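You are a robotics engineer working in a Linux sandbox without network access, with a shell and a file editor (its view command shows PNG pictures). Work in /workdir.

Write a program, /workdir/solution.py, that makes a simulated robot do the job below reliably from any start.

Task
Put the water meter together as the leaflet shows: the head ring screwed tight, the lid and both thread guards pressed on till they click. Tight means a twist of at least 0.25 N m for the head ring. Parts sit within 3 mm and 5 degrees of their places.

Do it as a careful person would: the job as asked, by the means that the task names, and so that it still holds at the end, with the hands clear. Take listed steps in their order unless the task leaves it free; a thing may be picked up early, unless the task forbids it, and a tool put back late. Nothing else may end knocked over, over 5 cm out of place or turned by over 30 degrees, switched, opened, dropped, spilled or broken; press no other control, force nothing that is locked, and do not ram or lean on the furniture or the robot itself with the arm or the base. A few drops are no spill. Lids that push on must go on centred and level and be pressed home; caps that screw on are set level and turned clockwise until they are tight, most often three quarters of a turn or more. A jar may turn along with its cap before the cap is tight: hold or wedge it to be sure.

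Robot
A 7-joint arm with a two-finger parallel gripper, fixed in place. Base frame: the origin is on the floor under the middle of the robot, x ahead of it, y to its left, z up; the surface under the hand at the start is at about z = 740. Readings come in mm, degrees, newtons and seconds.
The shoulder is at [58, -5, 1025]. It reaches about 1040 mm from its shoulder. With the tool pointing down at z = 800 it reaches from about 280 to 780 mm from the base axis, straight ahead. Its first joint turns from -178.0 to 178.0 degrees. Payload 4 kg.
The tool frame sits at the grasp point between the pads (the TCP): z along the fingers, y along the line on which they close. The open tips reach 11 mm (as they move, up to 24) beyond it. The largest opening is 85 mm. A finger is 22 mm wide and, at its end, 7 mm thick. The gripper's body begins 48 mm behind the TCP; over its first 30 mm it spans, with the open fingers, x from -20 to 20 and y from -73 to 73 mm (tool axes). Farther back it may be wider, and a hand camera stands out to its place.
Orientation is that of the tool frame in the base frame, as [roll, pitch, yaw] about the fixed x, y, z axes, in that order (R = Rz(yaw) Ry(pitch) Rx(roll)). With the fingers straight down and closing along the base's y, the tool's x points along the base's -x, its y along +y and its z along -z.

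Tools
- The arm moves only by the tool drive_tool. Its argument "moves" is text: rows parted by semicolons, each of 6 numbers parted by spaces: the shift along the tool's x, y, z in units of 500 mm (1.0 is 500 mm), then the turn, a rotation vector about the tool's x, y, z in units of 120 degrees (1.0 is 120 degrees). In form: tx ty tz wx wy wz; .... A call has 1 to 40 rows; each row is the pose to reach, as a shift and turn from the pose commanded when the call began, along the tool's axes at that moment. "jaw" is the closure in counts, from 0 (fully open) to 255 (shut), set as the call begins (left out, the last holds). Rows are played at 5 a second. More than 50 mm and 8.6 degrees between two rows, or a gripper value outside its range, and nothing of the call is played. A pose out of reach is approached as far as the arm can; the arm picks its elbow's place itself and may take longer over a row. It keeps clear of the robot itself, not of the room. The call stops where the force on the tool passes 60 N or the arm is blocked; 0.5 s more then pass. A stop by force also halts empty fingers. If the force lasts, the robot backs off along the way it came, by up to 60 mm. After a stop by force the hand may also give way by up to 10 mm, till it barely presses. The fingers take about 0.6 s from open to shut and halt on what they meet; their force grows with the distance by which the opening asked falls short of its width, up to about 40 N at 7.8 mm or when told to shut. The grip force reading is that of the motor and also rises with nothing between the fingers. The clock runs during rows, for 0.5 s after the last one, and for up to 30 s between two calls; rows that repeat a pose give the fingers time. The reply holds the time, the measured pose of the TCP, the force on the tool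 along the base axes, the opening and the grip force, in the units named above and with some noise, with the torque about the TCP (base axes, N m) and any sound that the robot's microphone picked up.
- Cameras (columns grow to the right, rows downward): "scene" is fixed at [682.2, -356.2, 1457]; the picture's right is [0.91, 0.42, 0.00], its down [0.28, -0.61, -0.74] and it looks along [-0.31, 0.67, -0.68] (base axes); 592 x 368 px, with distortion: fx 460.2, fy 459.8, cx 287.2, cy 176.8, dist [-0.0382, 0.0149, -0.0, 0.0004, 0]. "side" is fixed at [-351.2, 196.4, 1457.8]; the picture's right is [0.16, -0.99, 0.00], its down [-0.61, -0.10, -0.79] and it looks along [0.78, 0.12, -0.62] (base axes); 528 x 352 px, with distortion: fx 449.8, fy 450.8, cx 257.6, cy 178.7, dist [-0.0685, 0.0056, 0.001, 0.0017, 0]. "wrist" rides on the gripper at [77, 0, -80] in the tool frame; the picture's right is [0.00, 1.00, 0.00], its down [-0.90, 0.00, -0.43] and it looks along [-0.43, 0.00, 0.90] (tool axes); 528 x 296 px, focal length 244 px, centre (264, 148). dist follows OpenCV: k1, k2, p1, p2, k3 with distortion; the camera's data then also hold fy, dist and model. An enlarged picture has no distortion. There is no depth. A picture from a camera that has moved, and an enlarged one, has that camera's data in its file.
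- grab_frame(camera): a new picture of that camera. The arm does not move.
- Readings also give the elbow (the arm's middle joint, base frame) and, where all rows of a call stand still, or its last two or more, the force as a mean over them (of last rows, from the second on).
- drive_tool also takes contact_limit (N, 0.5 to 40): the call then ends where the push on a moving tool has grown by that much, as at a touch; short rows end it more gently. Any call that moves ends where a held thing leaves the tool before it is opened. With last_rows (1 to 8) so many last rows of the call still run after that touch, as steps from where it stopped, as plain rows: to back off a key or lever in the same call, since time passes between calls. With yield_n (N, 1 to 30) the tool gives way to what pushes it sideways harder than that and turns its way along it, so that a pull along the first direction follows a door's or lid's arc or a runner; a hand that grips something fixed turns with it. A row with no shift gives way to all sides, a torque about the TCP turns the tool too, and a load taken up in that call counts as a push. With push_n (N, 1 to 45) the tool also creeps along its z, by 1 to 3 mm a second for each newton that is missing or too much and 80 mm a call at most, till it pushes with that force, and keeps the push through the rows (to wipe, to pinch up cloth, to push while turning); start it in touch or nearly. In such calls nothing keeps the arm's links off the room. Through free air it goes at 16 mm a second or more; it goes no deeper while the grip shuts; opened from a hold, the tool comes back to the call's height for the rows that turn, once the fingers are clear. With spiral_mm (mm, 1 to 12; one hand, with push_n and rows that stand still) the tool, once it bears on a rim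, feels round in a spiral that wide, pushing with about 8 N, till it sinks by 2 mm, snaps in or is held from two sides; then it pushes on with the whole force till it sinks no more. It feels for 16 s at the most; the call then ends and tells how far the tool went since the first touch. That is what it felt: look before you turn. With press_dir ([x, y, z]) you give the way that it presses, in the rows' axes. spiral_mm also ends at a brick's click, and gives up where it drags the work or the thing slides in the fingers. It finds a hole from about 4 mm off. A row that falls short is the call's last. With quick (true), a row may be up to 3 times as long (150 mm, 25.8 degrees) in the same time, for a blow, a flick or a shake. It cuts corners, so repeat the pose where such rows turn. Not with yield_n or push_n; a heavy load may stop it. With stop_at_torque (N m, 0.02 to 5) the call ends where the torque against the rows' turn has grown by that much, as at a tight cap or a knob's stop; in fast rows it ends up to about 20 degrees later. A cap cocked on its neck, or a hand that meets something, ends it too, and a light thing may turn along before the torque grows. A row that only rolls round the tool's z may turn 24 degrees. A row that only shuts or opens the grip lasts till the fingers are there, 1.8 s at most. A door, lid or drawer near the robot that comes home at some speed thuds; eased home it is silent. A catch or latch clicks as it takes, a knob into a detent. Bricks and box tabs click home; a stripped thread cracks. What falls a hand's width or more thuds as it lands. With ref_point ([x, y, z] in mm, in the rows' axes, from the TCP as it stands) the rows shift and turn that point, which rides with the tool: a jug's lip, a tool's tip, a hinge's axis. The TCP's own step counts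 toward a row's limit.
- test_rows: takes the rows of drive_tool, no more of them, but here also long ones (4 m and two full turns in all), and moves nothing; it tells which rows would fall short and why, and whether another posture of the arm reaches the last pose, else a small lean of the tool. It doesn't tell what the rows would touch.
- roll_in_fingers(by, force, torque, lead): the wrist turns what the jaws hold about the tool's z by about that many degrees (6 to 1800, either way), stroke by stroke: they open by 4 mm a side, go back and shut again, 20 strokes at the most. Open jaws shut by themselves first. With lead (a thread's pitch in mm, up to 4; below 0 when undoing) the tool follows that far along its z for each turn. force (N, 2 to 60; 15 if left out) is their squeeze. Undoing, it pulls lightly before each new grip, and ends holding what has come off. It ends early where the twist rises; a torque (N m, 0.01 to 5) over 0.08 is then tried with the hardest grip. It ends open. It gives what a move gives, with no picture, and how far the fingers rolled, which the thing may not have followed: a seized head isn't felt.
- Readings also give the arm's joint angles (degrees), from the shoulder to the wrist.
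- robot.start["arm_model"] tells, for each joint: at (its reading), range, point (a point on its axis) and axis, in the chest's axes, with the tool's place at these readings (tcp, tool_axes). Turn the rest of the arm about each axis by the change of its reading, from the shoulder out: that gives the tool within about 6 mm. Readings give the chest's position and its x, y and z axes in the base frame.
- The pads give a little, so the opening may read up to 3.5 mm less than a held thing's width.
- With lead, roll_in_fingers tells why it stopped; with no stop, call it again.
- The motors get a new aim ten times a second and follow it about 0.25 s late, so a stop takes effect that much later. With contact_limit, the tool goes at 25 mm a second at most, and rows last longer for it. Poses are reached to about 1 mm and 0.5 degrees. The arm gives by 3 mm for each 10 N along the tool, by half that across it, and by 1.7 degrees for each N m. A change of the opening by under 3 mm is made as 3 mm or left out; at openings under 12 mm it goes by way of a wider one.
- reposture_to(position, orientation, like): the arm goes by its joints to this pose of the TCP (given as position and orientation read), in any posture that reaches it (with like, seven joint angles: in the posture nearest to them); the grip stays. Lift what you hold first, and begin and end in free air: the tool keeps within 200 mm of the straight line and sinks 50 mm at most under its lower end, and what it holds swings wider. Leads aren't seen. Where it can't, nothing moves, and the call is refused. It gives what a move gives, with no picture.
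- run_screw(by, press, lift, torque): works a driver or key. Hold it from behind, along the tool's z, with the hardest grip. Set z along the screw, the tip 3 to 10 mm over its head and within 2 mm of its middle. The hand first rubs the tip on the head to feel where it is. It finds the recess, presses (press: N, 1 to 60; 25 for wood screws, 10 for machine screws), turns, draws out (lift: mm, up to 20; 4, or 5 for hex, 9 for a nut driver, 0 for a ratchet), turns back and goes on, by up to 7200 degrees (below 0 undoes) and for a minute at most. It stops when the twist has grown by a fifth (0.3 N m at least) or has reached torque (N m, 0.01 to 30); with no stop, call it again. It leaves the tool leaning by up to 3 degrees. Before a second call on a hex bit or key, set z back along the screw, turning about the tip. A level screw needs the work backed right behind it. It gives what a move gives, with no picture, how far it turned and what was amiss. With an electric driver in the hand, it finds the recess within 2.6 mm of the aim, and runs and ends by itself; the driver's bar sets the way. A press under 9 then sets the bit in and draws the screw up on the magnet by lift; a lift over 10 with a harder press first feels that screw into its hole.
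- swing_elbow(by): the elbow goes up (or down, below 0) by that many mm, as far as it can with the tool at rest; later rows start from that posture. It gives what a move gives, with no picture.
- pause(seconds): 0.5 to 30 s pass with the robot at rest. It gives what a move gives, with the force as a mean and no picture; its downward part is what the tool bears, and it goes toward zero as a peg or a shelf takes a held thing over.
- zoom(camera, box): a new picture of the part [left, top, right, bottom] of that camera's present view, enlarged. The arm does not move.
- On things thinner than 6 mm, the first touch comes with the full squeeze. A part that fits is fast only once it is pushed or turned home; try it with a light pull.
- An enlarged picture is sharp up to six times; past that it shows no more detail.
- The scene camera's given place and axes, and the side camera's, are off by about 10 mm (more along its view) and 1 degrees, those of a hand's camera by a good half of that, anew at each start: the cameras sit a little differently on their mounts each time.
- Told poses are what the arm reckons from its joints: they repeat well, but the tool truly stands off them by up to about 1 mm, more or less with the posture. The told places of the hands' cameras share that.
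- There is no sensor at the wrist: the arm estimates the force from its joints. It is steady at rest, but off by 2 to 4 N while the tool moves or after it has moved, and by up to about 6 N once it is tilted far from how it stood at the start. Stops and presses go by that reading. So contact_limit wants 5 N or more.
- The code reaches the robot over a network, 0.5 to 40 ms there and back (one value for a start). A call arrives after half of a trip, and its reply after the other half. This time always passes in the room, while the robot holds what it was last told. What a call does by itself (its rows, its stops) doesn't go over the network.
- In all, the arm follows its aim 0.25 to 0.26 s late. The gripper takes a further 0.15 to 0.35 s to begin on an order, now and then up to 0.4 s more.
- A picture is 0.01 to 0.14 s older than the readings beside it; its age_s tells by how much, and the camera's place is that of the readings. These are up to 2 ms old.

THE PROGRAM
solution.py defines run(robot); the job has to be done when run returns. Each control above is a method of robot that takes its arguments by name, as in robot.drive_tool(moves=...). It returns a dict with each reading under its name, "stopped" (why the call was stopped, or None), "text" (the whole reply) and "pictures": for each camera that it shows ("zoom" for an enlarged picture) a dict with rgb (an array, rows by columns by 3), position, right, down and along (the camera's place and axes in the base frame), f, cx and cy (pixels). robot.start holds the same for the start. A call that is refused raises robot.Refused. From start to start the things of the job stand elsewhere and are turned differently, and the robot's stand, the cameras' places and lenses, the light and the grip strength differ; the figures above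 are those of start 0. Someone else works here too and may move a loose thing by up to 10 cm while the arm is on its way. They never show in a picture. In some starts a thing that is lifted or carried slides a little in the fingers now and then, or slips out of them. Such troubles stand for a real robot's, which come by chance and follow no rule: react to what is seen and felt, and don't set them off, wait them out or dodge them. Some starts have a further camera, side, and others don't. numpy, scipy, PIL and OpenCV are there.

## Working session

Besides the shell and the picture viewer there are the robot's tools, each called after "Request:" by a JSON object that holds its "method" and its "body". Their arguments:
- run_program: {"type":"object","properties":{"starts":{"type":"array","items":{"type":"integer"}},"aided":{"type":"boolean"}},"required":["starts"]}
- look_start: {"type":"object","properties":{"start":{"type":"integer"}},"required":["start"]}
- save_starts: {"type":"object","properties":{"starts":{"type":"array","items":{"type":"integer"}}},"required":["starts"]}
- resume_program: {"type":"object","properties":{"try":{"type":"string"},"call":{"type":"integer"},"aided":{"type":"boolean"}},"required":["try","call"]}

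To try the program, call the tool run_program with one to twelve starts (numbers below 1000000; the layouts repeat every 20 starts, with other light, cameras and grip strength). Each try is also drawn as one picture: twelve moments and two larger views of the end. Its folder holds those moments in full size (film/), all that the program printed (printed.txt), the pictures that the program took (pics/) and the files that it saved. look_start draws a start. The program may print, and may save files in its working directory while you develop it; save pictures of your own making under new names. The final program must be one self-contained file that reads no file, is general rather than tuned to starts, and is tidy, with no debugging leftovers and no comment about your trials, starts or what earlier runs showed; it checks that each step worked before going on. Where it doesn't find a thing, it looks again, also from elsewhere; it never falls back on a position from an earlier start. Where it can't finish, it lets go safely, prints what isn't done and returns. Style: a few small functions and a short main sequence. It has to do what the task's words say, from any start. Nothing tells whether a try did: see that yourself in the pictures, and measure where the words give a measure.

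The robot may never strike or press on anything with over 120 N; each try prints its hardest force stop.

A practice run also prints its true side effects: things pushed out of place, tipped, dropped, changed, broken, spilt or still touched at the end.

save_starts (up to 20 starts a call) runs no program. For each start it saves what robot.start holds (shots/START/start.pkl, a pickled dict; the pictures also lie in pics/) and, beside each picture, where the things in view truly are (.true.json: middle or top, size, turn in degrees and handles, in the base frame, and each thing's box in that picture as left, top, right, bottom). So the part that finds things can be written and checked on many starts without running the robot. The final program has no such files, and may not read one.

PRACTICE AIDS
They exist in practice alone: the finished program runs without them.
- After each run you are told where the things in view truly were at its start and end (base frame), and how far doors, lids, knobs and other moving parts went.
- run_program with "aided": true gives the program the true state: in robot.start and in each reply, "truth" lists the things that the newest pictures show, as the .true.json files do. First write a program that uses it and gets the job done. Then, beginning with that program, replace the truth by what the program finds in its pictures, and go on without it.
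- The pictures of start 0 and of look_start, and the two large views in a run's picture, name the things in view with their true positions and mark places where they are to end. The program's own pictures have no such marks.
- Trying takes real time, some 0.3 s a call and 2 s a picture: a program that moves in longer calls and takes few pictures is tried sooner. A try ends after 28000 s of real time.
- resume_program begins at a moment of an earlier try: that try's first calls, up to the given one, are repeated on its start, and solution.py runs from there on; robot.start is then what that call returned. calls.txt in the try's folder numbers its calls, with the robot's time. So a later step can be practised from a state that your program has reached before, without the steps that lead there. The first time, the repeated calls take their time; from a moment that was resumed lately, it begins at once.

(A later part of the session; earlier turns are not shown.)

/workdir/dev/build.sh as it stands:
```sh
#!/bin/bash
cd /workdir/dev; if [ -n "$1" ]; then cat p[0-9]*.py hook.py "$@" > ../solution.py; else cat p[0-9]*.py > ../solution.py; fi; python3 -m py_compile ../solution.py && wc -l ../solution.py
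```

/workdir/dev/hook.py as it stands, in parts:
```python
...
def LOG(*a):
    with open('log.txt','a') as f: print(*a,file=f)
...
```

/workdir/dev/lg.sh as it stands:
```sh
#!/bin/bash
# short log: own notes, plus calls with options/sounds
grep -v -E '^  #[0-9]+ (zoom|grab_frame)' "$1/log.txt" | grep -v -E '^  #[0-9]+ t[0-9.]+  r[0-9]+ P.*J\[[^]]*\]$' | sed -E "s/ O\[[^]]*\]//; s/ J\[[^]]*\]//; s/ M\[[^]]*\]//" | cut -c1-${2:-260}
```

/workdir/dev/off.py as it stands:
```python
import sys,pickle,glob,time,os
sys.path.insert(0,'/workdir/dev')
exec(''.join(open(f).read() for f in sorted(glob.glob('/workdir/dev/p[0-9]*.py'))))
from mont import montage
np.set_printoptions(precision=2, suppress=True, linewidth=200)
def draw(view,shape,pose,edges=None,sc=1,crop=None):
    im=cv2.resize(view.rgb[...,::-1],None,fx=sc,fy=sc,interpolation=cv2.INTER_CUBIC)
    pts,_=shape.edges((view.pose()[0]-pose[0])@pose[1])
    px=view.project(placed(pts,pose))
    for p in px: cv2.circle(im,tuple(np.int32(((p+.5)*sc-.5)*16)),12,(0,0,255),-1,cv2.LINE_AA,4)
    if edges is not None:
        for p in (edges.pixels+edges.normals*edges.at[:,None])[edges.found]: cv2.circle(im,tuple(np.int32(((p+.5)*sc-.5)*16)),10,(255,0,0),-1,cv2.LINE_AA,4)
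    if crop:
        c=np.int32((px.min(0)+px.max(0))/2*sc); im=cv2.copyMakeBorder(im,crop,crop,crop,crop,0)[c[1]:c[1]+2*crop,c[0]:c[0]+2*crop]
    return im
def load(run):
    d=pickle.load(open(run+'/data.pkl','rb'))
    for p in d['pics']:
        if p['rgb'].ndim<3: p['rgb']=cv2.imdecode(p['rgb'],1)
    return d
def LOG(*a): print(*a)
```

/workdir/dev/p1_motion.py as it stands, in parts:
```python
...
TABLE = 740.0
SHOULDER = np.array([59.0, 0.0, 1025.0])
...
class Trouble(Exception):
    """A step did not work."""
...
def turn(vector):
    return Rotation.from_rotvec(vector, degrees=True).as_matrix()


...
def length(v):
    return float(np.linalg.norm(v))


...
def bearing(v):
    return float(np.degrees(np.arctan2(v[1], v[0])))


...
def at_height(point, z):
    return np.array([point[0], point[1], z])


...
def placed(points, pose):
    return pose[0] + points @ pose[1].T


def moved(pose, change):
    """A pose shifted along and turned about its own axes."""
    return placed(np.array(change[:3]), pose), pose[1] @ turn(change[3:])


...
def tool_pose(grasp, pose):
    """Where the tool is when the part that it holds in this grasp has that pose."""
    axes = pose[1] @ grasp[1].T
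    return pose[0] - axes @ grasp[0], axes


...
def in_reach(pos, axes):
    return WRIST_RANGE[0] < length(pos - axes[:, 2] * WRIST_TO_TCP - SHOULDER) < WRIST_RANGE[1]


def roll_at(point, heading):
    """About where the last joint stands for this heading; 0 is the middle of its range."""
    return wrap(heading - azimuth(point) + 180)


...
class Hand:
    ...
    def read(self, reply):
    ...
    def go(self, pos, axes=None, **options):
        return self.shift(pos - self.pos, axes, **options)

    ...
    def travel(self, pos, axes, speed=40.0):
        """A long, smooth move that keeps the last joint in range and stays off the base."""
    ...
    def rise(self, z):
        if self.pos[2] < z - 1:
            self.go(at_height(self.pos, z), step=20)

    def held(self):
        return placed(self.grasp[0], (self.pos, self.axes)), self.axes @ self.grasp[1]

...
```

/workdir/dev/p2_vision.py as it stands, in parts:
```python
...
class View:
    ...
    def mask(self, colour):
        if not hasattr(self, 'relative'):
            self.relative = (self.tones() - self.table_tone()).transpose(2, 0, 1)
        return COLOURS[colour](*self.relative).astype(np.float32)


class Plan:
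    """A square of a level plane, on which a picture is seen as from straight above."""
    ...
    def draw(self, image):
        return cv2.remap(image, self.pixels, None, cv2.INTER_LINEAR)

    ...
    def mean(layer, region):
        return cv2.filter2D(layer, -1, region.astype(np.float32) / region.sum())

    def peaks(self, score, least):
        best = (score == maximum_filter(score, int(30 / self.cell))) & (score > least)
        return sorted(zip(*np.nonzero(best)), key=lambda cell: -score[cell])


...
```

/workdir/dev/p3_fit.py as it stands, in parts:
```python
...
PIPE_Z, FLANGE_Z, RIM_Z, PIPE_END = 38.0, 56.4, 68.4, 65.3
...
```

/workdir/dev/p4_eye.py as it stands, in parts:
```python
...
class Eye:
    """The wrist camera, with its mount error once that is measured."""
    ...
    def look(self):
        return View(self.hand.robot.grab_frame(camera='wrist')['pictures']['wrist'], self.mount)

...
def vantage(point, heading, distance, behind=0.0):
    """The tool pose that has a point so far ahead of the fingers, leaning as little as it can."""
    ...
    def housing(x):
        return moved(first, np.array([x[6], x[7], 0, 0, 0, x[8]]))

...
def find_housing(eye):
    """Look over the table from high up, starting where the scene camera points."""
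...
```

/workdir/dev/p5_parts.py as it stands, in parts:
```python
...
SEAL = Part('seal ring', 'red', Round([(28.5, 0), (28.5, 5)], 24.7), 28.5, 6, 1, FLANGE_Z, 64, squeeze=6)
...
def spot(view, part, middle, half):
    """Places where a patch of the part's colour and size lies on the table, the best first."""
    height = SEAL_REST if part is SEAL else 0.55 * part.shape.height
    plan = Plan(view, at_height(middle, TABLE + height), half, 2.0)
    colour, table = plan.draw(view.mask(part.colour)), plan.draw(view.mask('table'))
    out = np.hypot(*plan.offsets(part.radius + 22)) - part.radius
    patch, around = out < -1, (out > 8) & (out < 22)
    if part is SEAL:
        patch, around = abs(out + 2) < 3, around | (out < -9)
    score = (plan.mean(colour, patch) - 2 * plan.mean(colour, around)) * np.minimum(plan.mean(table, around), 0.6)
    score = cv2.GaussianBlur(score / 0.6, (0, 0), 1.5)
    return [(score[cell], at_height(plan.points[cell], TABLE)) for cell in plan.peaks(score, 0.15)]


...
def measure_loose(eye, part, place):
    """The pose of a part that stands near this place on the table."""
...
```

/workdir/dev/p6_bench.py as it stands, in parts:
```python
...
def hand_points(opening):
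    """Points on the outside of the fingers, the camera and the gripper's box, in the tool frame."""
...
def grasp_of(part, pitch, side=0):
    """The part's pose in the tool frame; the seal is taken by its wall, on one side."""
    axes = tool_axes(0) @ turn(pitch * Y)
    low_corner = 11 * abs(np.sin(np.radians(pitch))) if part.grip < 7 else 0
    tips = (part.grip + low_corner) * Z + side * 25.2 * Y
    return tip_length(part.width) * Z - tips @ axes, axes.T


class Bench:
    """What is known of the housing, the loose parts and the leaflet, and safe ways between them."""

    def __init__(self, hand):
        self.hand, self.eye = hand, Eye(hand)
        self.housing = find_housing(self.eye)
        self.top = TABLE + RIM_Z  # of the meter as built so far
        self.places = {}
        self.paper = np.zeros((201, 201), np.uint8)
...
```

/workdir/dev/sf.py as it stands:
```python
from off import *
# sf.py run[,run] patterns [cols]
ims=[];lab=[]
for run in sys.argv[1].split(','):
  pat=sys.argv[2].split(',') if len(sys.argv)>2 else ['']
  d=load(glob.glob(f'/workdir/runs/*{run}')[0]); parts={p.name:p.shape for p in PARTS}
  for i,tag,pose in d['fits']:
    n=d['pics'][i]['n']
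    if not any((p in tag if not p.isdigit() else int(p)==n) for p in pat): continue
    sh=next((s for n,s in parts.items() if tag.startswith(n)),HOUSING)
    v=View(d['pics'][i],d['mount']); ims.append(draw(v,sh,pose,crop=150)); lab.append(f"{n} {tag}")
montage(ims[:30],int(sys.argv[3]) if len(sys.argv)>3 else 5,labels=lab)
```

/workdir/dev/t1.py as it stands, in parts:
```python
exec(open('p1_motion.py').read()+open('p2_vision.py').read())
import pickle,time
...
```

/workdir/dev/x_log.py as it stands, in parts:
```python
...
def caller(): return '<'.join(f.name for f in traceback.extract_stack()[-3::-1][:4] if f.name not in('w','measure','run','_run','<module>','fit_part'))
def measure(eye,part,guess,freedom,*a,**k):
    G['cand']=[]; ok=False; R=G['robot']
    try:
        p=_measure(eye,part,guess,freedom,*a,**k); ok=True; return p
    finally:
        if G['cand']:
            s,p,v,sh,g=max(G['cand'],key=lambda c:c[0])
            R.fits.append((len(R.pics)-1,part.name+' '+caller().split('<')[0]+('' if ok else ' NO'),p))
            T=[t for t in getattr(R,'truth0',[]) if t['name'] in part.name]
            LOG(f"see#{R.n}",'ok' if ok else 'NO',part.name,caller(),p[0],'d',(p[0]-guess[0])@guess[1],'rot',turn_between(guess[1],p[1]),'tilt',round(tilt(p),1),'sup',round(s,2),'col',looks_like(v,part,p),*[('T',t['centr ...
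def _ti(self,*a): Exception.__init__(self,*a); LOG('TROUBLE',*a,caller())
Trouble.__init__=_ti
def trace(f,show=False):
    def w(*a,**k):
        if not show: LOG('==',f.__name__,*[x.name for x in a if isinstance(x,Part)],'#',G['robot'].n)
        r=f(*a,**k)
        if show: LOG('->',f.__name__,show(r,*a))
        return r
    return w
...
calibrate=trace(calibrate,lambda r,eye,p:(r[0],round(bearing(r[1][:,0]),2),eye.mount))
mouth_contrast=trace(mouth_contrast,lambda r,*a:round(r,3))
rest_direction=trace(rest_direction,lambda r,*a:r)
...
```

View /workdir/tmp/a.png

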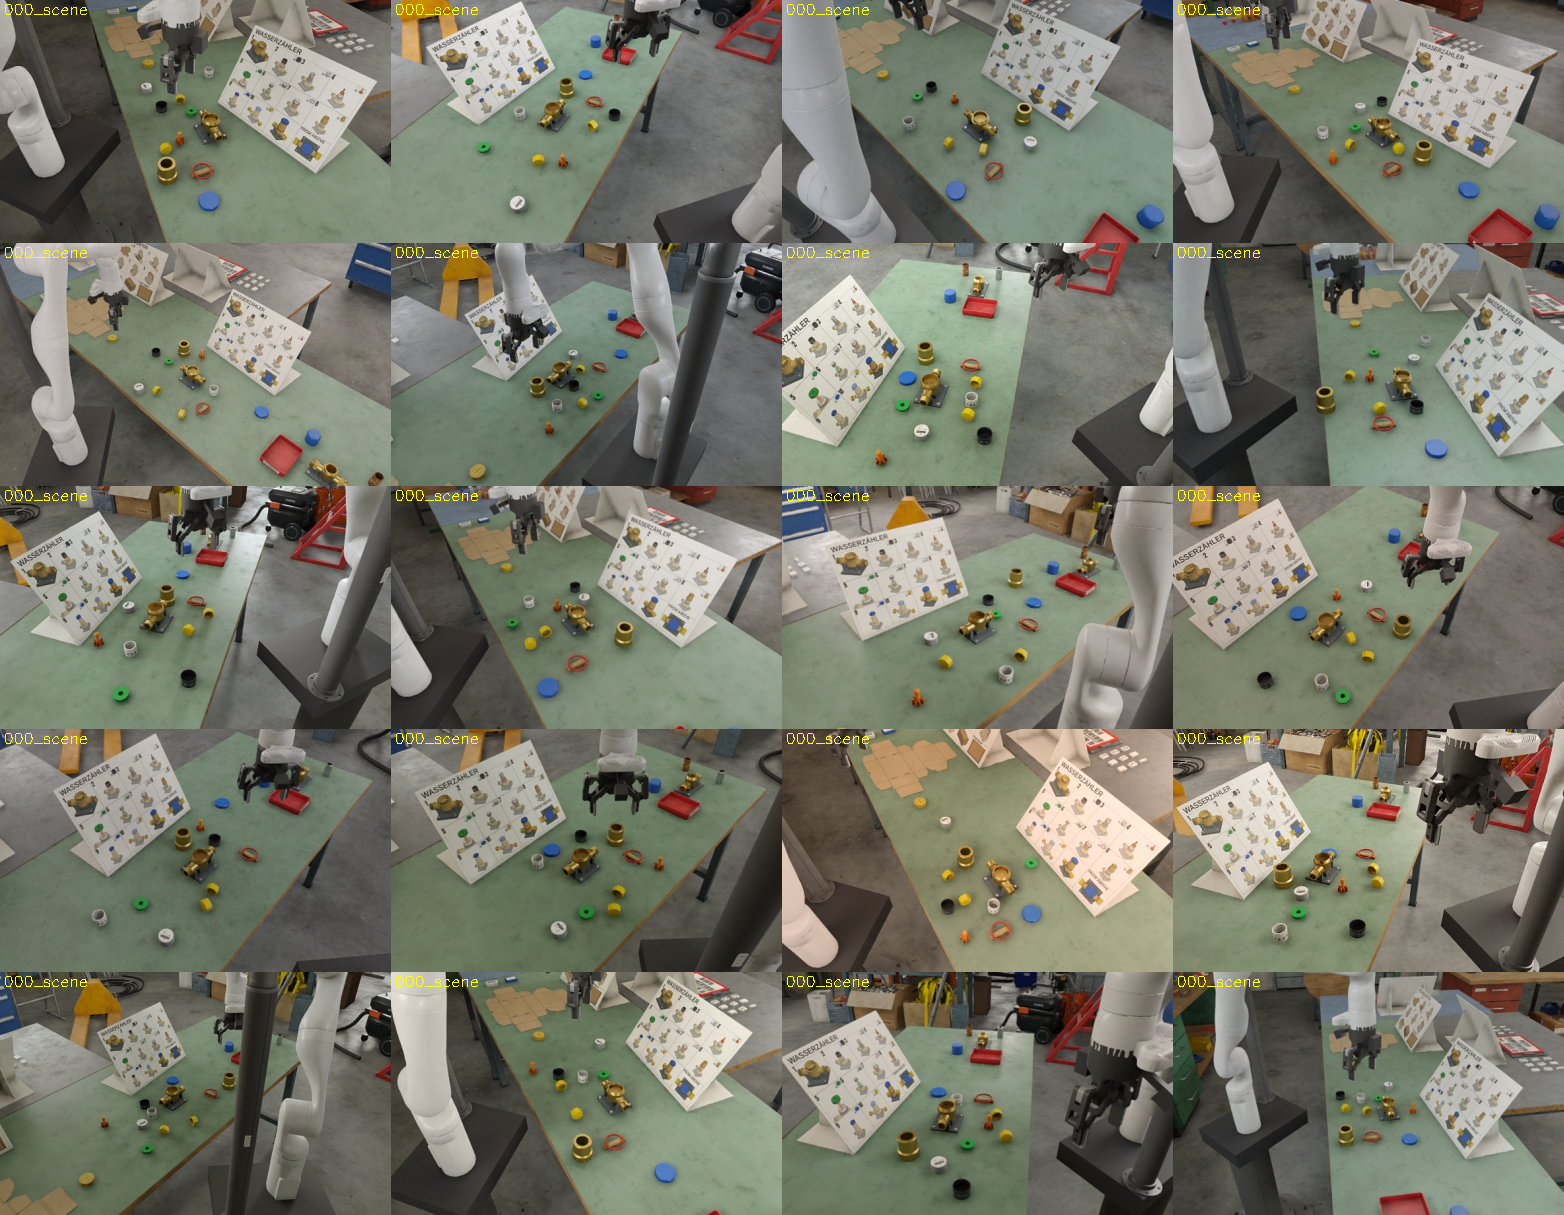

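```bash
cd /workdir/dev; python3 - <<'E'
s=open('p6_bench.py').read()
a=s.index('class Bench:')
s=s[:a]+'''def spot_leaflet(view, middle, back):
    """The ends of the straight edge on which the white sheet stands."""
    plan = Plan(view, middle + 150 * back, 360, 3.0)
    paper = cv2.morphologyEx(np.uint8(plan.draw(view.mask('paper')) > 0.5), cv2.MORPH_OPEN, np.ones((5, 5)))
    border = cv2.dilate(paper, np.ones((3, 3))) > paper
    points = plan.points[border & ((plan.points - middle) @ back < 290)]
    best = points[:0]
    for angle in range(-45, 46):
        depth = np.round((points - middle) @ turn(angle * Z) @ back / 2)
        rows, counts = np.unique([depth - 1, depth, depth + 1], return_counts=True)
        if counts.max(initial=0) > len(best):
            best, along = points[abs(depth - rows[counts.argmax()]) <= 1], turn((angle - 90) * Z) @ back
    if len(best) < 70:
        raise Trouble('the leaflet was not found')
    order = np.argsort(best @ along)
    runs = np.split(best[order], np.nonzero(np.diff(best[order] @ along) > 80)[0] + 1)
    ends = max(runs, key=len)[[0, -1]]
    return (ends.mean(axis=0), turn(bearing(along) * Z)), length(ends[1] - ends[0])


class Bench:
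    """What is known of the housing, the loose parts and the leaflet, and safe ways between them."""

    def __init__(self, hand):
        self.hand, self.eye = hand, Eye(hand)
        self.housing = find_housing(self.eye)
        self.top = TABLE + RIM_Z  # of the meter as built so far
        self.places = {}
        pos, axes = self.housing
        self.back = axes[:, 1] * np.sign(axes[:, 1] @ (pos - SHOULDER))
        self.leaflet, self.leaflet_width = (pos + 130 * self.back, turn((bearing(self.back) - 90) * Z)), 500
        with suppress(Trouble):
            self.leaflet, self.leaflet_width = spot_leaflet(self.look_down(pos + 110 * self.back), pos, self.back)

    def room(self, points, part):
        """How near these points come to anything but this part."""
        things = [[*self.housing[0][:2], self.top, 29]]
        things += [[*placed(x * X, self.housing)[:2], TABLE + 55, 17] for x in (-55, -35, 35, 55)]
        things += [[*pose[0][:2], pose[0][2] + other.shape.height, other.radius + 1]
                   for other, pose in self.places.items() if other is not part]
        things = np.array(things)
        aside = np.linalg.norm(points[:, None, :2] - things[:, :2], axis=2) - things[:, 3]
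        x, y, z = ((points - self.leaflet[0]) @ self.leaflet[1]).T
        sheet = np.max([abs(x) - self.leaflet_width / 2, 0.57 * z - 0.82 * y, z - 270], axis=0) - 8
        return min(np.maximum(aside, points[:, 2:] - things[:, 2]).min(), sheet.min())

    def move(self, pos, axes, speed=40.0):
        """Go up, across and down, by way of the front where a place lies beside the leaflet."""
        hand, back = self.hand, self.leaflet[1][:, 1]
        safe = self.top + 15 + (hand.pos[2] - hand.held()[0][2] if hand.grasp else 25)
        hand.rise(safe)
        stops = [(hand.pos, hand.aim), (at_height(pos, max(pos[2], safe)), axes)]
        if length((pos - hand.pos)[:2]) > 120:
            for point, turned in stops:
                behind = (point - self.leaflet[0]) @ back
                if behind > 0 and point[2] < TABLE + 290:
                    hand.travel(point - back * (behind + 40), turned, speed)
        hand.travel(*stops[1], speed)
        if pos[2] < safe:
            hand.go(pos)

    def choose_grasp(self, part, pose, spins):
        """The part's pose, spun about its axis, and the reachable grasp with most room."""
        body, options = hand_points(part.width + 14), []
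        for spin, pitch, side in product(spins, range(-30, 31, 5), (1, -1) if part is SEAL else (0,)):
            spun, grasp = moved(pose, [0, 0, 0, 0, 0, spin]), grasp_of(part, pitch, side)
            pos, axes = tool_pose(grasp, spun)
            if in_reach(pos, axes) and in_reach(pos + (self.top + 15 - TABLE) * Z, axes):
                room = min(self.room(placed(body, (pos, axes)), part), 15)
                effort = 0.4 * abs(pitch) + 0.01 * abs(roll_at(pos, bearing(spun[1][:, 0])) - 45)
                options.append((room + 2 * min(room - 4, 0) - effort, spun, grasp))
        if not options:
            raise Trouble(f'the {part.name} is out of reach')
        return max(options, key=lambda option: option[0])[1:]

    def look_down(self, point, distance=330, turned=180):
        self.move(*vantage(point, bearing(self.back) + turned, distance, -50))
        return self.eye.look()

    def note_parts(self, view, parts):
        """Measure those of these parts that are to be seen in the picture."""
        for part in parts:
            for place in spot(view, part, self.housing[0], 480)[:5]:
                taken = [length((place - pose[0])[:2]) < 25 for pose in self.places.values()]
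                if part not in self.places and not any(taken) and length(place - self.housing[0]) > 45:
                    with suppress(Trouble):
                        self.places[part] = measure_loose(self.eye, part, place)

    def survey(self, parts, first=()):
        """Look for these parts from one place after another until all are found."""
        along = self.housing[1][:, 0]
        stops = [(point, 240, 180) for point in first]
        for turned, behind, steps in ((180, -40, (0, 240, -240)), (130, 20, (-260, 0, 260)),
                                      (-130, -90, (260, 0, -260))):
            stops += [(self.housing[0] + step * along + behind * self.back, 300, turned) for step in steps]
        for stop in stops:
            missing = [part for part in parts if part not in self.places]
            if missing:
                with suppress(Trouble):
                    self.note_parts(self.look_down(*stop), missing)
'''
open('p6_bench.py','w').write(s)
s=open('p2_vision.py').read()
s=s.replace("""    'blue':""","""    'paper': lambda light, r, b: (light > 0.0) & (r + b > 0.18),
    'blue':""")
open('p2_vision.py','w').write(s)
s=open('p5_parts.py').read()
s=s.replace("return [(score[cell], at_height(plan.points[cell], TABLE)) for cell in plan.peaks(score, 0.15)]","return [at_height(plan.points[cell], TABLE) for cell in plan.peaks(score, 0.3)]")
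open('p5_parts.py','w').write(s)
s=open('x_log.py').read()
s=s.replace("mouth_contrast=trace","spot_leaflet=trace(spot_leaflet,lambda r,*a:(r[0][0],round(bearing(r[0][1][:,0])),round(r[1])))\nmouth_contrast=trace")
s=s.replace("def _ti(self,*a): Exception.__init__(self,*a); LOG('TROUBLE',*a,caller())","def _ti(self,*a):\n    Exception.__init__(self,*a)\n    if 'note_parts' not in caller(): LOG('TROUBLE',*a,caller())")
s=s.replace("'ok' if ok else 'NO',","'ok' if ok else 'no' if 'note_parts' in caller() else 'NO',")
open('x_log.py','w').write(s)
E
sed -i 's/grep -v -E .^  #\[0-9\]+ (zoom|grab_frame). "\$1\/log.txt"/grep -v -E "^  #[0-9]+ (zoom|grab_frame)|^see#[0-9]+ no " "$1\/log.txt"/' lg.sh; cat lg.sh; ./build.sh x_log.py
```

```text
#!/bin/bash
# short log: own notes, plus calls with options/sounds
grep -v -E "^  #[0-9]+ (zoom|grab_frame)|^see#[0-9]+ no " "$1/log.txt" | grep -v -E '^  #[0-9]+ t[0-9.]+  r[0-9]+ P.*J\[[^]]*\]$' | sed -E "s/ O\[[^]]*\]//; s/ J\[[^]]*\]//; s/ M\[[^]]*\]//" | cut -c1-${2:-260}
1087 ../solution.py
```

Request:
{"method": "run_program", "body": {"starts": [0], "aided": true}}

```text
start 0: the program ran to its end; ended at 405 s after 348 calls; force stops 0; side effects: none; picture: runs/021_start0/film.png
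truly, at the start (base frame, mm): sieve basket middle [250.0, 366.0, 752.0], turned 73.0 degrees; measuring cup middle [326.0, 639.0, 755.0], turned -177.0 degrees; impeller middle [380.0, 243.0, 763.0], turned 166.0 degrees; bearing plate middle [356.0, 390.0, 747.0], turned 27.0 degrees; dial register middle [145.0, 442.0, 752.0], turned 141.0 degrees; seal ring middle [491.0, 159.0, 752.0], turned -45.0 degrees; head ring middle [405.0, 106.0, 771.0], turned 14.0 degrees; dial lid middle [544.0, 77.0, 746.0], turned 64.0 degrees; thread guard middle [294.0, 429.0, 756.0], turned -127.0 degrees; thread guard middle [357.0, 191.0, 756.0], turned -102.0 degrees; leaflet middle [653.0, 472.0, 873.0], turned -27.0 degrees
truly, at the end (base frame, mm): sieve basket middle [452.0, 326.0, 804.0], turned 97.0 degrees; measuring cup middle [452.0, 326.0, 810.0], turned -151.0 degrees; impeller middle [452.0, 325.0, 821.0], turned 63.0 degrees; bearing plate middle [452.0, 326.0, 828.0], turned 42.0 degrees; dial register middle [453.0, 325.0, 847.0], turned 155.0 degrees; seal ring middle [490.0, 158.0, 752.0], turned -41.0 degrees; head ring middle [405.0, 106.0, 771.0], turned 14.0 degrees; dial lid middle [544.0, 77.0, 746.0], turned 64.0 degrees; thread guard middle [294.0, 429.0, 756.0], turned -127.0 degrees; thread guard middle [357.0, 191.0, 756.0], turned -102.0 degrees; leaflet middle [653.0, 472.0, 873.0], turned -27.0 degrees; scrap tray middle [760.0, -53.0, 754.0], turned -45.0 degrees
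truly, parts that move: brown mailer right inner wall turns from 90 (shut) to 0 (open) degrees: 0 at the start, 0 to 0 on the way, 0 at the end; brown mailer right wall top turns from 90 (shut) to 0 (open) degrees: 0 at the start, 0 to 0 on the way, 0 at the end; brown mailer right back ear turns from 90 (shut) to 0 (open) degrees: 0 at the start, 0 to 0 on the way, 0 at the end; brown mailer right outer wall turns from 90 (shut) to 0 (open) degrees: -0 at the start, -0 to -0 on the way, -0 at the end; brown mailer right front ear turns from 90 (shut) to 0 (open) degrees: -0 at the start, -0 to -0 on the way, -0 at the end
Stopped, because the seal ring is not in the fingers. Not fitted: seal ring, head ring, dial lid, thread guard, second thread guard
```

```bash
cd /workdir; dev/lg.sh runs/021_start0 200 | sed -E "s/ mean force.*//; s/ col True//; s/\('T', /T/" | grep -v -E 'sieve basket (pick|see_held)' | head -120
```

```text
-> calibrate (array([452.11, 324.57, 740.  ]), -45.14, array([-2.8 ,  0.97, -3.53, -0.17,  0.22,  0.64]))
-> spot_leaflet (array([661.93, 509.89, 740.  ]), -46, 586)
see#20 ok sieve basket measure_loose<note_parts<survey [247.27 365.41 738.6 ] d [-0.84  0.83 -1.4 ] rot [-0.  0.  0.] tilt 0.0 sup 0.73 T[250.0, 366.0, 752.0], 0)
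see#26 ok impeller measure_loose<note_parts<survey [379.07 242.13 739.29] d [-3.04 -2.45 -0.71] rot [-0.  0.  0.] tilt 0.0 sup 0.83 T[380.0, 243.0, 763.0], 0)
see#27 ok bearing plate measure_loose<note_parts<survey [355.16 389.69 740.27] d [1.05 1.12 0.27] rot [-0.  0. -0.] tilt 0.0 sup 0.9 T[356.0, 390.0, 747.0], 0)
see#28 ok dial register measure_loose<note_parts<survey [145.06 442.12 742.31] d [ 2.95 -0.45  2.31] rot [-0.  0. -0.] tilt 0.0 sup 0.8 T[145.0, 442.0, 752.0], 0)
see#29 ok seal ring measure_loose<note_parts<survey [490.45 158.54 751.32] d [0.34 3.97 5.32] rot [-0.  0. -0.] tilt 0.0 sup 0.69 T[491.0, 159.0, 752.0], 0)
see#33 ok dial lid measure_loose<note_parts<survey [542.51  78.17 743.19] d [0.4  3.6  3.19] rot [-0. -0.  0.] tilt 0.0 sup 0.88 T[544.0, 77.0, 746.0], 0)
see#34 ok thread guard measure_loose<note_parts<survey [294.71 427.97 741.53] d [8.6  1.4  1.53] rot [  0.     0.   115.44] tilt 0.0 sup 0.57 T[294.0, 429.0, 756.0], 90) ('T', [357.0, 19
see#44 ok second thread guard measure_loose<note_parts<survey [352.9  189.9  736.43] d [-1.21  1.33 -3.57] rot [  0.    -0.   141.13] tilt 0.0 sup 0.75 T[294.0, 429.0, 756.0], 90) ('T', 
see#54 ok measuring cup measure_loose<note_parts<survey [325.57 639.27 737.54] d [-0.54  0.7  -2.46] rot [-0.  0. -0.] tilt 0.0 sup 0.92 T[326.0, 639.0, 755.0], 0)
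see#71 ok head ring measure_loose<note_parts<survey [404.21 103.68 739.69] d [-3.9  13.11 -0.31] rot [-0.  0. -0.] tilt 0.0 sup 0.65 T[405.0, 106.0, 771.0], 0)
== fit_part sieve basket # 71
-> choose_grasp (-70, 'pitch', 0)
  #72 t63.2 {'jaw': 88} r1 P[384.8, 310.4, 1040.1] F[-0.1, 0.6, -3.0] op55.9 g0.0
  #76 t69.8 {'contact_limit': 6} r5 P[248.7, 364.1, 798.9] F[0.7, 1.1, -2.2] op55.9 g0.1
  #78 t71.4 {'contact_limit': 6} r3 P[250.2, 364.8, 780.1] F[1.4, 0.0, -1.5] op55.9 g0.0
  #80 t72.9 {'jaw': 139} r1 P[250.3, 364.9, 780.3] F[1.3, -0.1, -1.5] op41.1 g18.7
  #88 t83.5 {'contact_limit': 6} r9 P[452.7, 324.6, 832.0] F[-0.7, -0.7, -0.1] op41.1 g18.7
-> insert [-0.08  0.36 -0.16]
  #89 t84.4 {'jaw': 94} r1 P[452.7, 324.6, 830.9] F[-0.1, -0.5, -3.0] op53.6 g0.0
  #92 t88.4 {'jaw': 1} r1 P[452.1, 325.2, 893.0] F[-0.4, 0.1, -2.5] op84.8 g0.1
see#93 ok sieve basket see_seated [451.98 325.26 792.37] d [-0.58  0.39  0.37] rot [-0.17  0.67 -0.  ] tilt 0.7 sup 0.95 T[453.0, 326.0, 804.0], 0)
== fit_part measuring cup # 93
-> choose_grasp (-70, 'pitch', 0)
  #94 t89.7 {'jaw': 106} r1 P[452.1, 325.2, 893.0] F[-0.4, -0.1, -2.6] op49.6 g0.0
see#97 ok measuring cup pick [326.52 637.48 738.8 ] d [2.01 0.28 1.25] rot [-0. -0. -0.] tilt 0.0 sup 0.87 T[326.0, 639.0, 755.0], 0)
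  #98 t96.9 {'contact_limit': 6} r5 P[326.9, 638.1, 805.8] F[0.2, 2.2, -3.5] op49.6 g0.0
see#99 ok measuring cup pick [326.41 637.51 739.64] d [-0.07 -0.09 -0.36] rot [-0. -0. -0.] tilt 0.0 sup 0.89 T[326.0, 639.0, 755.0], 0)
  #100 t98.5 {'contact_limit': 6} r3 P[326.6, 637.0, 786.0] F[0.0, 1.9, -2.3] op49.6 g0.1
see#101 ok measuring cup pick [326.54 637.52 739.44] d [ 0.04  0.13 -0.56] rot [ 0. -0. -0.] tilt 0.0 sup 0.87 T[326.0, 639.0, 755.0], 0)
  #102 t99.6 {'jaw': 157} r1 P[326.7, 637.2, 787.3] F[-0.4, 1.7, -1.3] op35.5 g18.7
see#105 ok measuring cup see_held<align<insert [451.47 324.07 829.81] d [ 0.09 -0.16 -2.09] rot [-0.14 -0.16  0.  ] tilt 0.4 sup 0.88 T[451.0, 325.0, 846.0], 0)
see#107 ok measuring cup see_held<align<insert [452.49 324.73 819.89] d [ 0.08  0.03 -0.23] rot [ 0.02  0.01 -0.  ] tilt 0.4 sup 0.88 T[452.0, 326.0, 836.0], 1)
  #109 t111.1 {'contact_limit': 6} r10 P[453.2, 323.9, 842.5] F[0.6, 1.4, 0.4] op35.2 g18.4
-> insert [ 0.65  0.6  -0.81]
  #110 t112.2 {'jaw': 112} r1 P[452.8, 323.6, 842.0] F[0.4, 1.2, -1.0] op47.6 g0.1
  #113 t116.0 {'jaw': 1} r1 P[451.8, 324.5, 900.8] F[-0.9, 1.3, -3.9] op85.2 g0.1
see#114 ok measuring cup see_seated [452.83 324.83 795.04] d [0.32 0.7  0.04] rot [0.09 0.56 0.  ] tilt 0.6 sup 0.83 T[453.0, 325.0, 810.0], 0)
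== fit_part impeller # 114
-> choose_grasp (-100, 'pitch', 0)
  #115 t117.7 {'jaw': 178} r1 P[451.8, 324.5, 900.7] F[-0.9, 1.4, -3.9] op25.2 g0.1
see#117 ok impeller pick [379.97 243.26 741.67] d [-1.27  0.69  2.38] rot [ 0. -0.  0.] tilt 0.0 sup 0.79 T[380.0, 243.0, 763.0], 0)
  #118 t123.4 {'contact_limit': 6} r4 P[379.9, 243.3, 824.0] F[-0.7, 2.2, -1.0] op25.2 g0.0
see#119 ok impeller pick [380.04 243.22 740.92] d [0.03 0.08 0.92] rot [ 0. -0. -0.] tilt 0.0 sup 0.76 T[380.0, 243.0, 763.0], 0)
  #120 t125.3 {'contact_limit': 6} r3 P[380.5, 243.2, 796.7] F[0.9, 2.4, -1.8] op25.2 g0.1
see#121 ok impeller pick [379.41 240.8  738.56] d [ 2.49 -0.2  -1.44] rot [ 0. -0. -0.] tilt 0.0 sup 0.73 T[380.0, 243.0, 763.0], 0)
  #122 t126.3 {'jaw': 229} r1 P[380.5, 243.2, 796.9] F[0.9, 2.3, -1.9] op12.1 g17.2
see#125 ok impeller see_held<align<insert [454.35 322.66 837.15] d [ 2.42 -0.22 -3.66] rot [-0.19 -1.61 -0.  ] tilt 1.7 sup 0.9 T[452.0, 326.0, 865.0], 0)
see#128 ok impeller see_held<align<insert [452.74 325.85 829.48] d [0.14 0.54 0.25] rot [ 0.71 -0.14 -0.  ] tilt 0.9 sup 0.9 T[450.0, 328.0, 857.0], 1)
  #131 t136.8 {'contact_limit': 6} r12 P[450.7, 326.6, 881.8] F[0.4, 1.0, -2.6] op12.1 g17.7 stopped in row 5: the force on the tool changed by as much as was asked; the commanded pose now lies on the
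see#133 ok impeller see_held<align<insert [451.48 324.64 829.95] d [-1.05 -0.69  0.59] rot [-1.05  0.86  0.  ] tilt 1.4 sup 0.93 T[450.0, 327.0, 857.0], 3)
see#135 ok impeller see_held<align<insert [451.95 324.4  829.12] d [ 0.02  0.26 -0.27] rot [0.45 0.21 0.  ] tilt 0.4 sup 0.94 T[450.0, 327.0, 856.0], 2)
  #138 t142.5 {'contact_limit': 6} r12 P[450.7, 326.9, 881.7] F[-0.7, 1.2, -0.6] op12.1 g17.3 stopped in row 5: the force on the tool changed by as much as was asked; the commanded pose now lies on th
see#140 ok impeller see_held<align<insert [451.17 324.49 830.52] d [-1.35 -0.42  0.3 ] rot [-0.51  1.99  0.  ] tilt 2.1 sup 0.94 T[450.0, 327.0, 857.0], 4)
see#143 ok impeller see_held<align<insert [451.08 324.39 828.04] d [ 0.22 -0.37 -0.18] rot [-0.8  -0.25 -0.  ] tilt 0.6 sup 0.86 T[449.0, 327.0, 855.0], 2)
  #145 t148.2 {'contact_limit': 6} r12 P[448.7, 327.2, 882.0] F[-1.0, 0.7, -1.4] op12.1 g17.4 stopped in row 5: the force on the tool changed by as much as was asked; the commanded pose now lies on th
TROUBLE the impeller is not where it was expected see_held<align
see#147 NO impeller see_held<align<insert [451.26 325.34 830.02] d [-0.51 -0.07 -0.41] rot [-0.07  0.93 -0.  ] tilt 1.1 sup 0.88 col False T[450.0, 328.0, 857.0], 3)
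== recover impeller # 147
  #151 t157.4 {'contact_limit': 6} r10 P[375.0, 241.1, 796.9] F[0.5, 1.9, -2.9] op12.1 g17.4 stopped in row 8: the force on the tool changed by as much as was asked; the commanded pose now lies on the
  #152 t158.6 {'jaw': 183} r1 P[375.0, 241.1, 796.8] F[0.5, 1.9, -3.2] op24.0 g0.1
see#157 ok impeller measure_loose<note_parts<survey<recover [374.81 240.8  737.91] d [-3.3  -1.78 -2.09] rot [-0.  0. -0.] tilt 0.0 sup 0.91 T[376.0, 242.0, 763.0], 0)
-> choose_grasp (-100, 'pitch', 0)
  #158 t168.7 {'jaw': 178} r1 P[410.7, 276.1, 979.0] F[1.4, 2.7, -3.3] op26.9 g0.0
see#161 ok impeller pick [375.41 242.16 741.02] d [-1.44  0.35  3.11] rot [ 0. -0.  0.] tilt 0.0 sup 0.88 T[376.0, 242.0, 763.0], 0)
  #162 t174.6 {'contact_limit': 6} r4 P[375.6, 242.4, 823.3] F[0.5, 0.2, -3.1] op26.9 g0.1
see#163 ok impeller pick [375.69 242.25 740.55] d [-0.14  0.26  0.55] rot [ 0. -0. -0.] tilt 0.0 sup 0.78 T[376.0, 242.0, 763.0], 0)
  #164 t176.5 {'contact_limit': 6} r3 P[375.7, 242.4, 797.2] F[1.5, 0.7, -2.5] op26.9 g0.1
see#165 ok impeller pick [375.64 241.67 740.04] d [0.58 0.05 0.04] rot [-0. -0.  0.] tilt 0.0 sup 0.74 T[376.0, 242.0, 763.0], 0)
  #166 t177.7 {'jaw': 229} r1 P[375.7, 242.4, 797.4] F[1.6, 0.7, -2.5] op12.1 g18.6
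  #169 t183.7  r2 P[452.3, 325.3, 897.8] F[-0.9, 0.1, -3.2] op12.1 g18.8
see#170 ok impeller see_held<align<insert [455.14 322.02 837.03] d [ 3.81  0.01 -3.55] rot [-0.33 -1.89 -0.  ] tilt 1.7 sup 0.93 T[453.0, 325.0, 864.0], 0)
TROUBLE the impeller is not where it was expected see_held<align
see#172 NO impeller see_held<align<insert [450.38 327.36 825.25] d [-2.97  0.24 -3.58] rot [ 0.46  9.39 -0.  ] tilt 9.3 sup 0.97 col False T[450.0, 327.0, 856.0], 2)
== recover impeller # 172
  #176 t192.7 {'contact_limit': 6} r10 P[372.6, 240.8, 797.6] F[-0.1, -1.0, -2.7] op12.1 g18.8 stopped in row 8: the force on the tool changed by as much as was asked; the commanded pose now lies on t
  #177 t193.9 {'jaw': 183} r1 P[372.6, 240.8, 797.6] F[-0.1, -1.1, -3.0] op23.6 g0.0
see#182 ok impeller measure_loose<note_parts<survey<recover [371.64 240.3  738.65] d [-2.47 -2.27 -1.35] rot [-0.  0.  0.] tilt 0.0 sup 0.9 T[373.0, 242.0, 763.0], 0)
-> choose_grasp (-100, 'pitch', 0)
  #183 t203.8 {'jaw': 178} r1 P[408.2, 276.1, 979.9] F[-0.8, 1.0, -2.9] op26.9 g0.0
  #185 t207.2  r2 P[371.8, 240.1, 865.9] F[-1.2, 0.4, -2.1] op26.9 g0.1
see#186 ok impeller pick [372.41 241.46 741.13] d [-1.27  0.56  2.48] rot [ 0. -0. -0.] tilt 0.0 sup 0.91 T[373.0, 242.0, 763.0], 0)
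  #187 t209.8 {'contact_limit': 6} r4 P[372.8, 240.7, 822.9] F[-0.4, 1.9, -2.6] op26.9 g0.1
see#188 ok impeller pick [372.46 240.48 739.36] d [ 0.95  0.23 -0.64] rot [ 0. -0. -0.] tilt 0.0 sup 0.84 T[373.0, 242.0, 763.0], 0)
  #189 t211.7 {'contact_limit': 6} r3 P[372.6, 240.8, 796.3] F[-1.5, 2.1, -3.2] op26.9 g0.0
see#190 ok impeller pick [372.18 240.04 739.16] d [ 0.48 -0.21 -0.84] rot [ 0. -0.  0.] tilt 0.0 sup 0.85 T[373.0, 242.0, 763.0], 0)
  #191 t213.1 {'jaw': 229} r1 P[372.6, 240.8, 796.3] F[-1.6, 2.1, -3.1] op11.6 g17.6
see#194 ok impeller see_held<align<insert [453.9  321.89 836.79] d [ 3.04 -0.34 -2.9 ] rot [-0.85 -1.9  -0.  ] tilt 1.9 sup 0.87 T[452.0, 325.0, 864.0], 0)
see#197 ok impeller see_held<align<insert [452.57 324.13 828.11] d [ 0.04  0.08 -0.19] rot [ 0.48 -0.09  0.  ] tilt 0.5 sup 0.91 T[451.0, 327.0, 855.0], 2)
  #199 t222.7 {'contact_limit': 6} r12 P[451.3, 326.3, 881.5] F[2.5, 2.2, -1.6] op11.6 g17.6 stopped in row 5: the force on the tool changed by as much as was asked; the commanded pose now lies on the
see#201 ok impeller see_held<align<insert [451.84 325.08 829.83] d [-0.06  0.61 -0.18] rot [0.41 0.48 0.  ] tilt 0.7 sup 0.88 T[450.0, 327.0, 857.0], 2)
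see#203 ok impeller see_held<align<insert [451.86 324.57 828.9 ] d [ 0.07 -0.48 -0.04] rot [-0.36 -0.02 -0.  ] tilt 0.1 sup 0.92 T[450.0, 327.0, 856.0], 2)
  #205 t227.2 {'contact_limit': 6} r12 P[450.9, 326.3, 881.5] F[1.6, 0.6, -0.6] op11.6 g17.8 stopped in row 4: the force on the tool changed by as much as was asked; the commanded pose now lies on the
see#207 ok impeller see_held<align<insert [451.66 324.43 829.27] d [-0.47  0.18 -0.13] rot [ 0.32  0.5  -0.  ] tilt 0.6 sup 0.92 T[450.0, 327.0, 857.0], 2)
see#209 ok impeller see_held<align<insert [451.29 325.23 829.56] d [-0.15 -0.23  0.37] rot [-0.1   0.03 -0.  ] tilt 0.1 sup 0.94 T[449.0, 328.0, 857.0], 2)
  #211 t231.9 {'contact_limit': 6} r12 P[450.3, 327.0, 881.4] F[0.4, 0.7, 0.1] op11.6 g18.0 stopped in row 5: the force on the tool changed by as much as was asked; the commanded pose now lies on the 
see#213 ok impeller see_held<align<insert [450.7  325.11 830.39] d [-0.16 -0.01  0.34] rot [-0.04 -0.07  0.  ] tilt 0.1 sup 0.94 T[449.0, 328.0, 857.0], 2)
see#216 ok impeller see_held<align<insert [452.19 323.33 828.87] d [-0.3   0.01 -0.22] rot [-0.56  0.61 -0.  ] tilt 0.9 sup 0.81 T[451.0, 326.0, 856.0], 2)
  #219 t239.8 {'contact_limit': 6} r12 P[450.8, 325.1, 856.2] F[0.8, -1.5, -3.1] op11.6 g17.7
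-> insert [ 1.13 -0.23 -1.1 ]
  #220 t241.0 {'jaw': 184} r1 P[450.8, 325.1, 856.3] F[0.6, -1.4, -3.1] op23.6 g0.2
  #223 t245.4 {'jaw': 1} r1 P[452.9, 325.3, 919.0] F[-0.8, 1.0, -3.5] op84.3 g0.1
see#224 ok impeller see_seated [451.8  325.95 797.76] d [-1.19  0.76 -0.24] rot [ 0.41 -1.08  0.  ] tilt 1.2 sup 0.81 T[451.0, 327.0, 821.0], 0)
== fit_part bearing plate # 224
-> choose_grasp (-60, 'pitch', 0)
  #225 t246.7 {'jaw': 94} r1 P[452.9, 325.3, 919.0] F[-0.8, 0.9, -3.4] op53.6 g0.0
see#228 ok bearing plate pick [355.54 389.37 740.62] d [0.47 0.17 0.36] rot [-0. -0.  0.] tilt 0.0 sup 0.97 T[356.0, 390.0, 747.0], 0)
  #229 t252.9 {'contact_limit': 6} r5 P[355.8, 389.0, 788.1] F[-1.6, 0.0, -3.3] op53.6 g0.0
see#230 ok bearing plate pick [355.63 389.25 740.53] d [0.15 0.01 0.53] rot [-0. -0.  0.] tilt 0.0 sup 0.9 T[356.0, 390.0, 747.0], 0)
  #231 t254.6 {'contact_limit': 6} r3 P[356.0, 389.2, 766.4] F[-1.8, 1.2, 0.3] op53.6 g0.1
see#232 ok bearing plate pick [355.59 389.37 740.61] d [-0.13  0.03  0.61] rot [-0. -0.  0.] tilt 0.0 sup 0.9 T[356.0, 390.0, 747.0], 0)
  #233 t255.8 {'jaw': 145} r1 P[355.9, 389.6, 766.7] F[-1.0, 1.2, 0.6] op40.0 g18.7
see#236 ok bearing plate see_held<align<insert [453.65 323.56 859.1 ] d [ 1.25  0.13 -0.6 ] rot [-0.08 -1.32 -0.  ] tilt 1.5 sup 0.92 T[453.0, 325.0, 866.0], 1)
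see#238 ok bearing plate see_held<align<insert [451.84 324.37 847.95] d [ 0.22  0.   -0.04] rot [ 0.08  0.09 -0.  ] tilt 0.4 sup 0.94 T[451.0, 325.0, 855.0], 1)
  #240 t264.8 {'contact_limit': 6} r11 P[451.8, 324.4, 847.5] F[1.1, 0.9, -2.1] op40.0 g19.1
-> insert [ 0.4  -0.17 -1.55]
  #241 t266.0 {'jaw': 100} r1 P[451.5, 324.8, 846.8] F[0.7, 1.0, -2.7] op52.0 g0.0
  #244 t270.1 {'jaw': 1} r1 P[452.3, 325.4, 911.0] F[2.3, 1.6, -3.8] op85.2 g0.1
see#245 ok bearing plate see_seated [451.15 324.95 821.84] d [-0.95 -0.41 -0.16] rot [0.03 0.6  0.  ] tilt 0.6 sup 0.79 T[452.0, 325.0, 828.0], 0)
```

```bash
cd /workdir; cat > dev/lg.sh <<'E'
#!/bin/bash
# short log: own notes, plus calls with options/sounds.  lg.sh run from-pattern to-pattern width
r=$(ls -d /workdir/runs/*$1* | head -1)
sed -n "/${2:-.}/,/${3:-^real}/p" $r/log.txt | grep -v -E "^  #[0-9]+ (zoom|grab_frame)|^see#[0-9]+ no " | sed -E "s/ mean force: \[[^]]*\]//" | grep -v -E '^  #[0-9]+ t[0-9.]+  r[0-9]+ P.*J\[[^]]*\]$' | sed -E "s/ O\[[^]]*\]//; s/ J\[[^]]*\]//; s/ M\[[^]]*\]//; s/ col True//; s/\('T', /T/g; s/ rot \[[-0. ]*\] tilt 0.0//; s/\.0([],])/\1/g; s/ t[0-9.]+ / /; s/contact_limit/cl/; s/the force on the tool changed by as much as was asked; the commanded pose now lies on the measured pose/touch/; s/<[a-z_<]+//; s/ +/ /g; s/([0-9]\.[0-9])[0-9]/\1/g" | cut -c1-${4:-200}
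E
dev/lg.sh 021 'fit_part seal' | head -32; cd dev; python3 sf.py 021_start0 117,121,125,128,133,147,172,224 4
```

```text
== fit_part seal ring # 268
-> rest_direction 45.0
-> choose_grasp (-135, 'pitch', 0)
 #271 {'jaw': 208} r1 P[500.5, 130.3, 900.4] F[-0.8, 1.7, -3.1] op15.1 g0.1
see#274 ok seal ring pick [490.8 158.7 751.0] d [-0.3 0.1 -0.2] sup 0.7 T[491, 159, 752], 0)
 #275 {'cl': 6} r5 P[509.2, 141.2, 791.9] F[0, -0.3, -1.7] op15.1 g0.0
see#276 ok seal ring pick [491.1 158.6 750.9] d [-0.1 0.3 -0.1] sup 0.6 T[491, 159, 752], 0)
 #277 {'cl': 6} r3 P[509.4, 140.9, 776] F[-0.2, 0.2, -1.8] op15.1 g0.2
see#278 ok seal ring pick [491.0 158.8 750.9] d [-0.0 -0.2 0.0] sup 0.6 T[491, 159, 752], 0)
 #279 {'jaw': 255} r1 P[509.4, 140.9, 776.1] F[-0.1, 0.1, -1.8] op0.0 g29.6
TROUBLE the seal ring is not in the fingers check_grip
== recover seal ring # 279
 #280 {'jaw': 220} r1 P[509.3, 140.9, 776.1] F[-0.1, 0.2, -1.7] op12.1 g0.1
see#284 ok seal ring measure_loose [491.1 158.7 751.2] d [1.0 0.2 5.2] sup 0.7 T[492, 159, 752], 0)
-> rest_direction 46.2668966047851
-> choose_grasp (-134, 'pitch', 0)
 #287 {'jaw': 208} r1 P[501.3, 130.8, 901.2] F[1.1, 0.7, -2.8] op16.0 g0.1
see#290 ok seal ring pick [491.1 158.6 751.0] d [ 0.0 0.1 -0.2] sup 0.7 T[492, 159, 752], 0)
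 #291 {'cl': 6} r5 P[509.4, 141, 792] F[0.6, 0.8, -3.3] op16.0 g0.0
see#292 ok seal ring pick [491.3 158.4 750.8] d [ 0. 0.2 -0.1] sup 0.6 T[492, 159, 752], 0)
 #293 {'cl': 6} r3 P[509.3, 141.2, 776] F[1.9, 3.3, -3.5] op16.0 g0.1
see#294 ok seal ring pick [491.4 158.6 751.0] d [-0.2 -0.1 0.1] sup 0.6 T[492, 159, 752], 0)
 #295 {'jaw': 255} r1 P[509.3, 141.1, 776.1] F[2, 3.2, -3.5] op0.0 g32.6
TROUBLE the seal ring is not in the fingers check_grip
== recover seal ring # 295
 #296 {'jaw': 220} r1 P[509.3, 141.1, 776.1] F[1.9, 3.3, -3.7] op12.1 g0.0
see#300 ok seal ring measure_loose [491.1 158.5 751.1] d [1.0 1.9 5.1] sup 0.7 T[492, 159, 752], 0)
-> rest_direction 48.0
-> choose_grasp (-132, 'pitch', 0)
 #303 {'jaw': 208} r1 P[502.2, 130.7, 901] F[-0.7, 0.7, -2] op16.0 g0.1
see#306 ok seal ring pick [491.2 158.5 751.1] d [-0.1 0.0 -0.0] sup 0.7 T[492, 159, 752], 0)
 #307 {'cl': 6} r5 P[509, 141.6, 792.2] F[0.7, 1.2, -2.6] op16.0 g0.0
```

View /workdir/tmp/a.png

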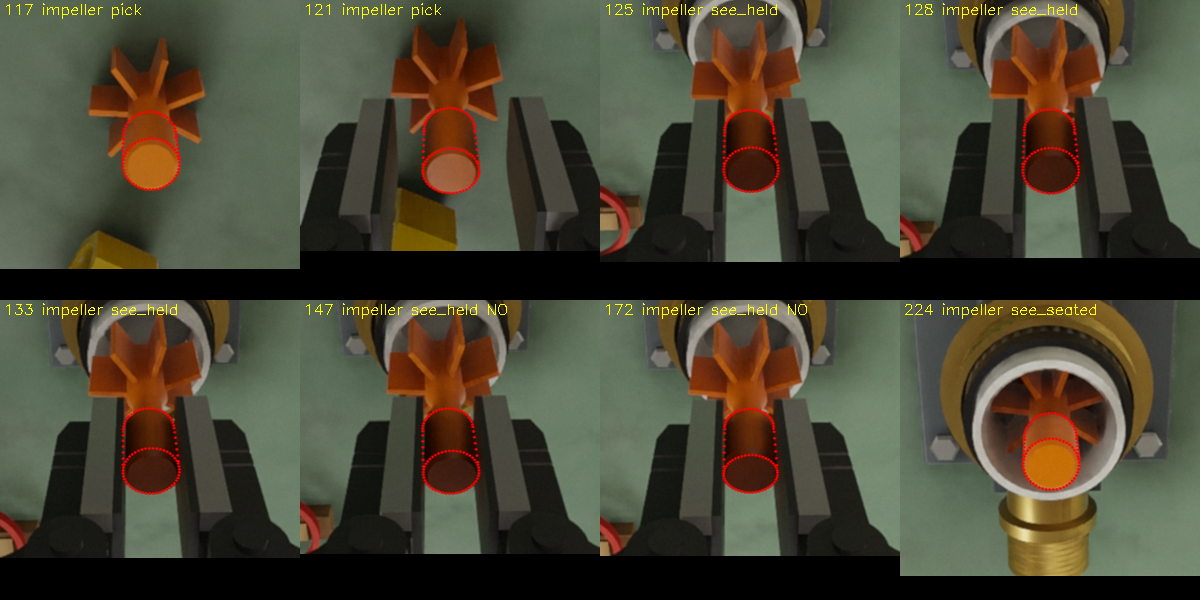

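```bash
cd /workdir; grep -H "'jaw': 255" runs/01[0-9]*/log.txt | cut -c1-170 | head -12; grep -n -i -B2 -A12 'wall' dev/x_2.py dev/x_lib.py | head -60; cd dev; python3 sf.py 021_start0 274,276,278,284 4
```

```text
runs/014_start0/log.txt:  #26 t201.2 {'jaw': 255} r1 P[509.5, 140.3, 774.4] O[179.9, -0.1, 45.0] F[0.2, 1.3, -2.6] M[-0.14, -0.03, 0.09] op6.0 g38.7 J[7, 44, -16, 101, 18
runs/016_start0/log.txt:  #6 t172.4 {'jaw': 255} r1 P[509.1, 141.4, 774.9] O[179.9, 0.0, 44.7] F[1.0, 0.4, -1.0] M[0.01, 0.07, 0.13] op6.0 g38.1 J[7, 44, -16, 101, 18, 38
runs/018_start0/log.txt:  #18 t345.6 {'jaw': 255} r1 P[451.6, 325.4, 905.5] O[-180.0, 0.0, 135.0] F[-1.0, 1.4, -1.5] M[-0.24, -0.18, -0.07] op0.0 g28.7 J[22, 38, -29, 85,
```

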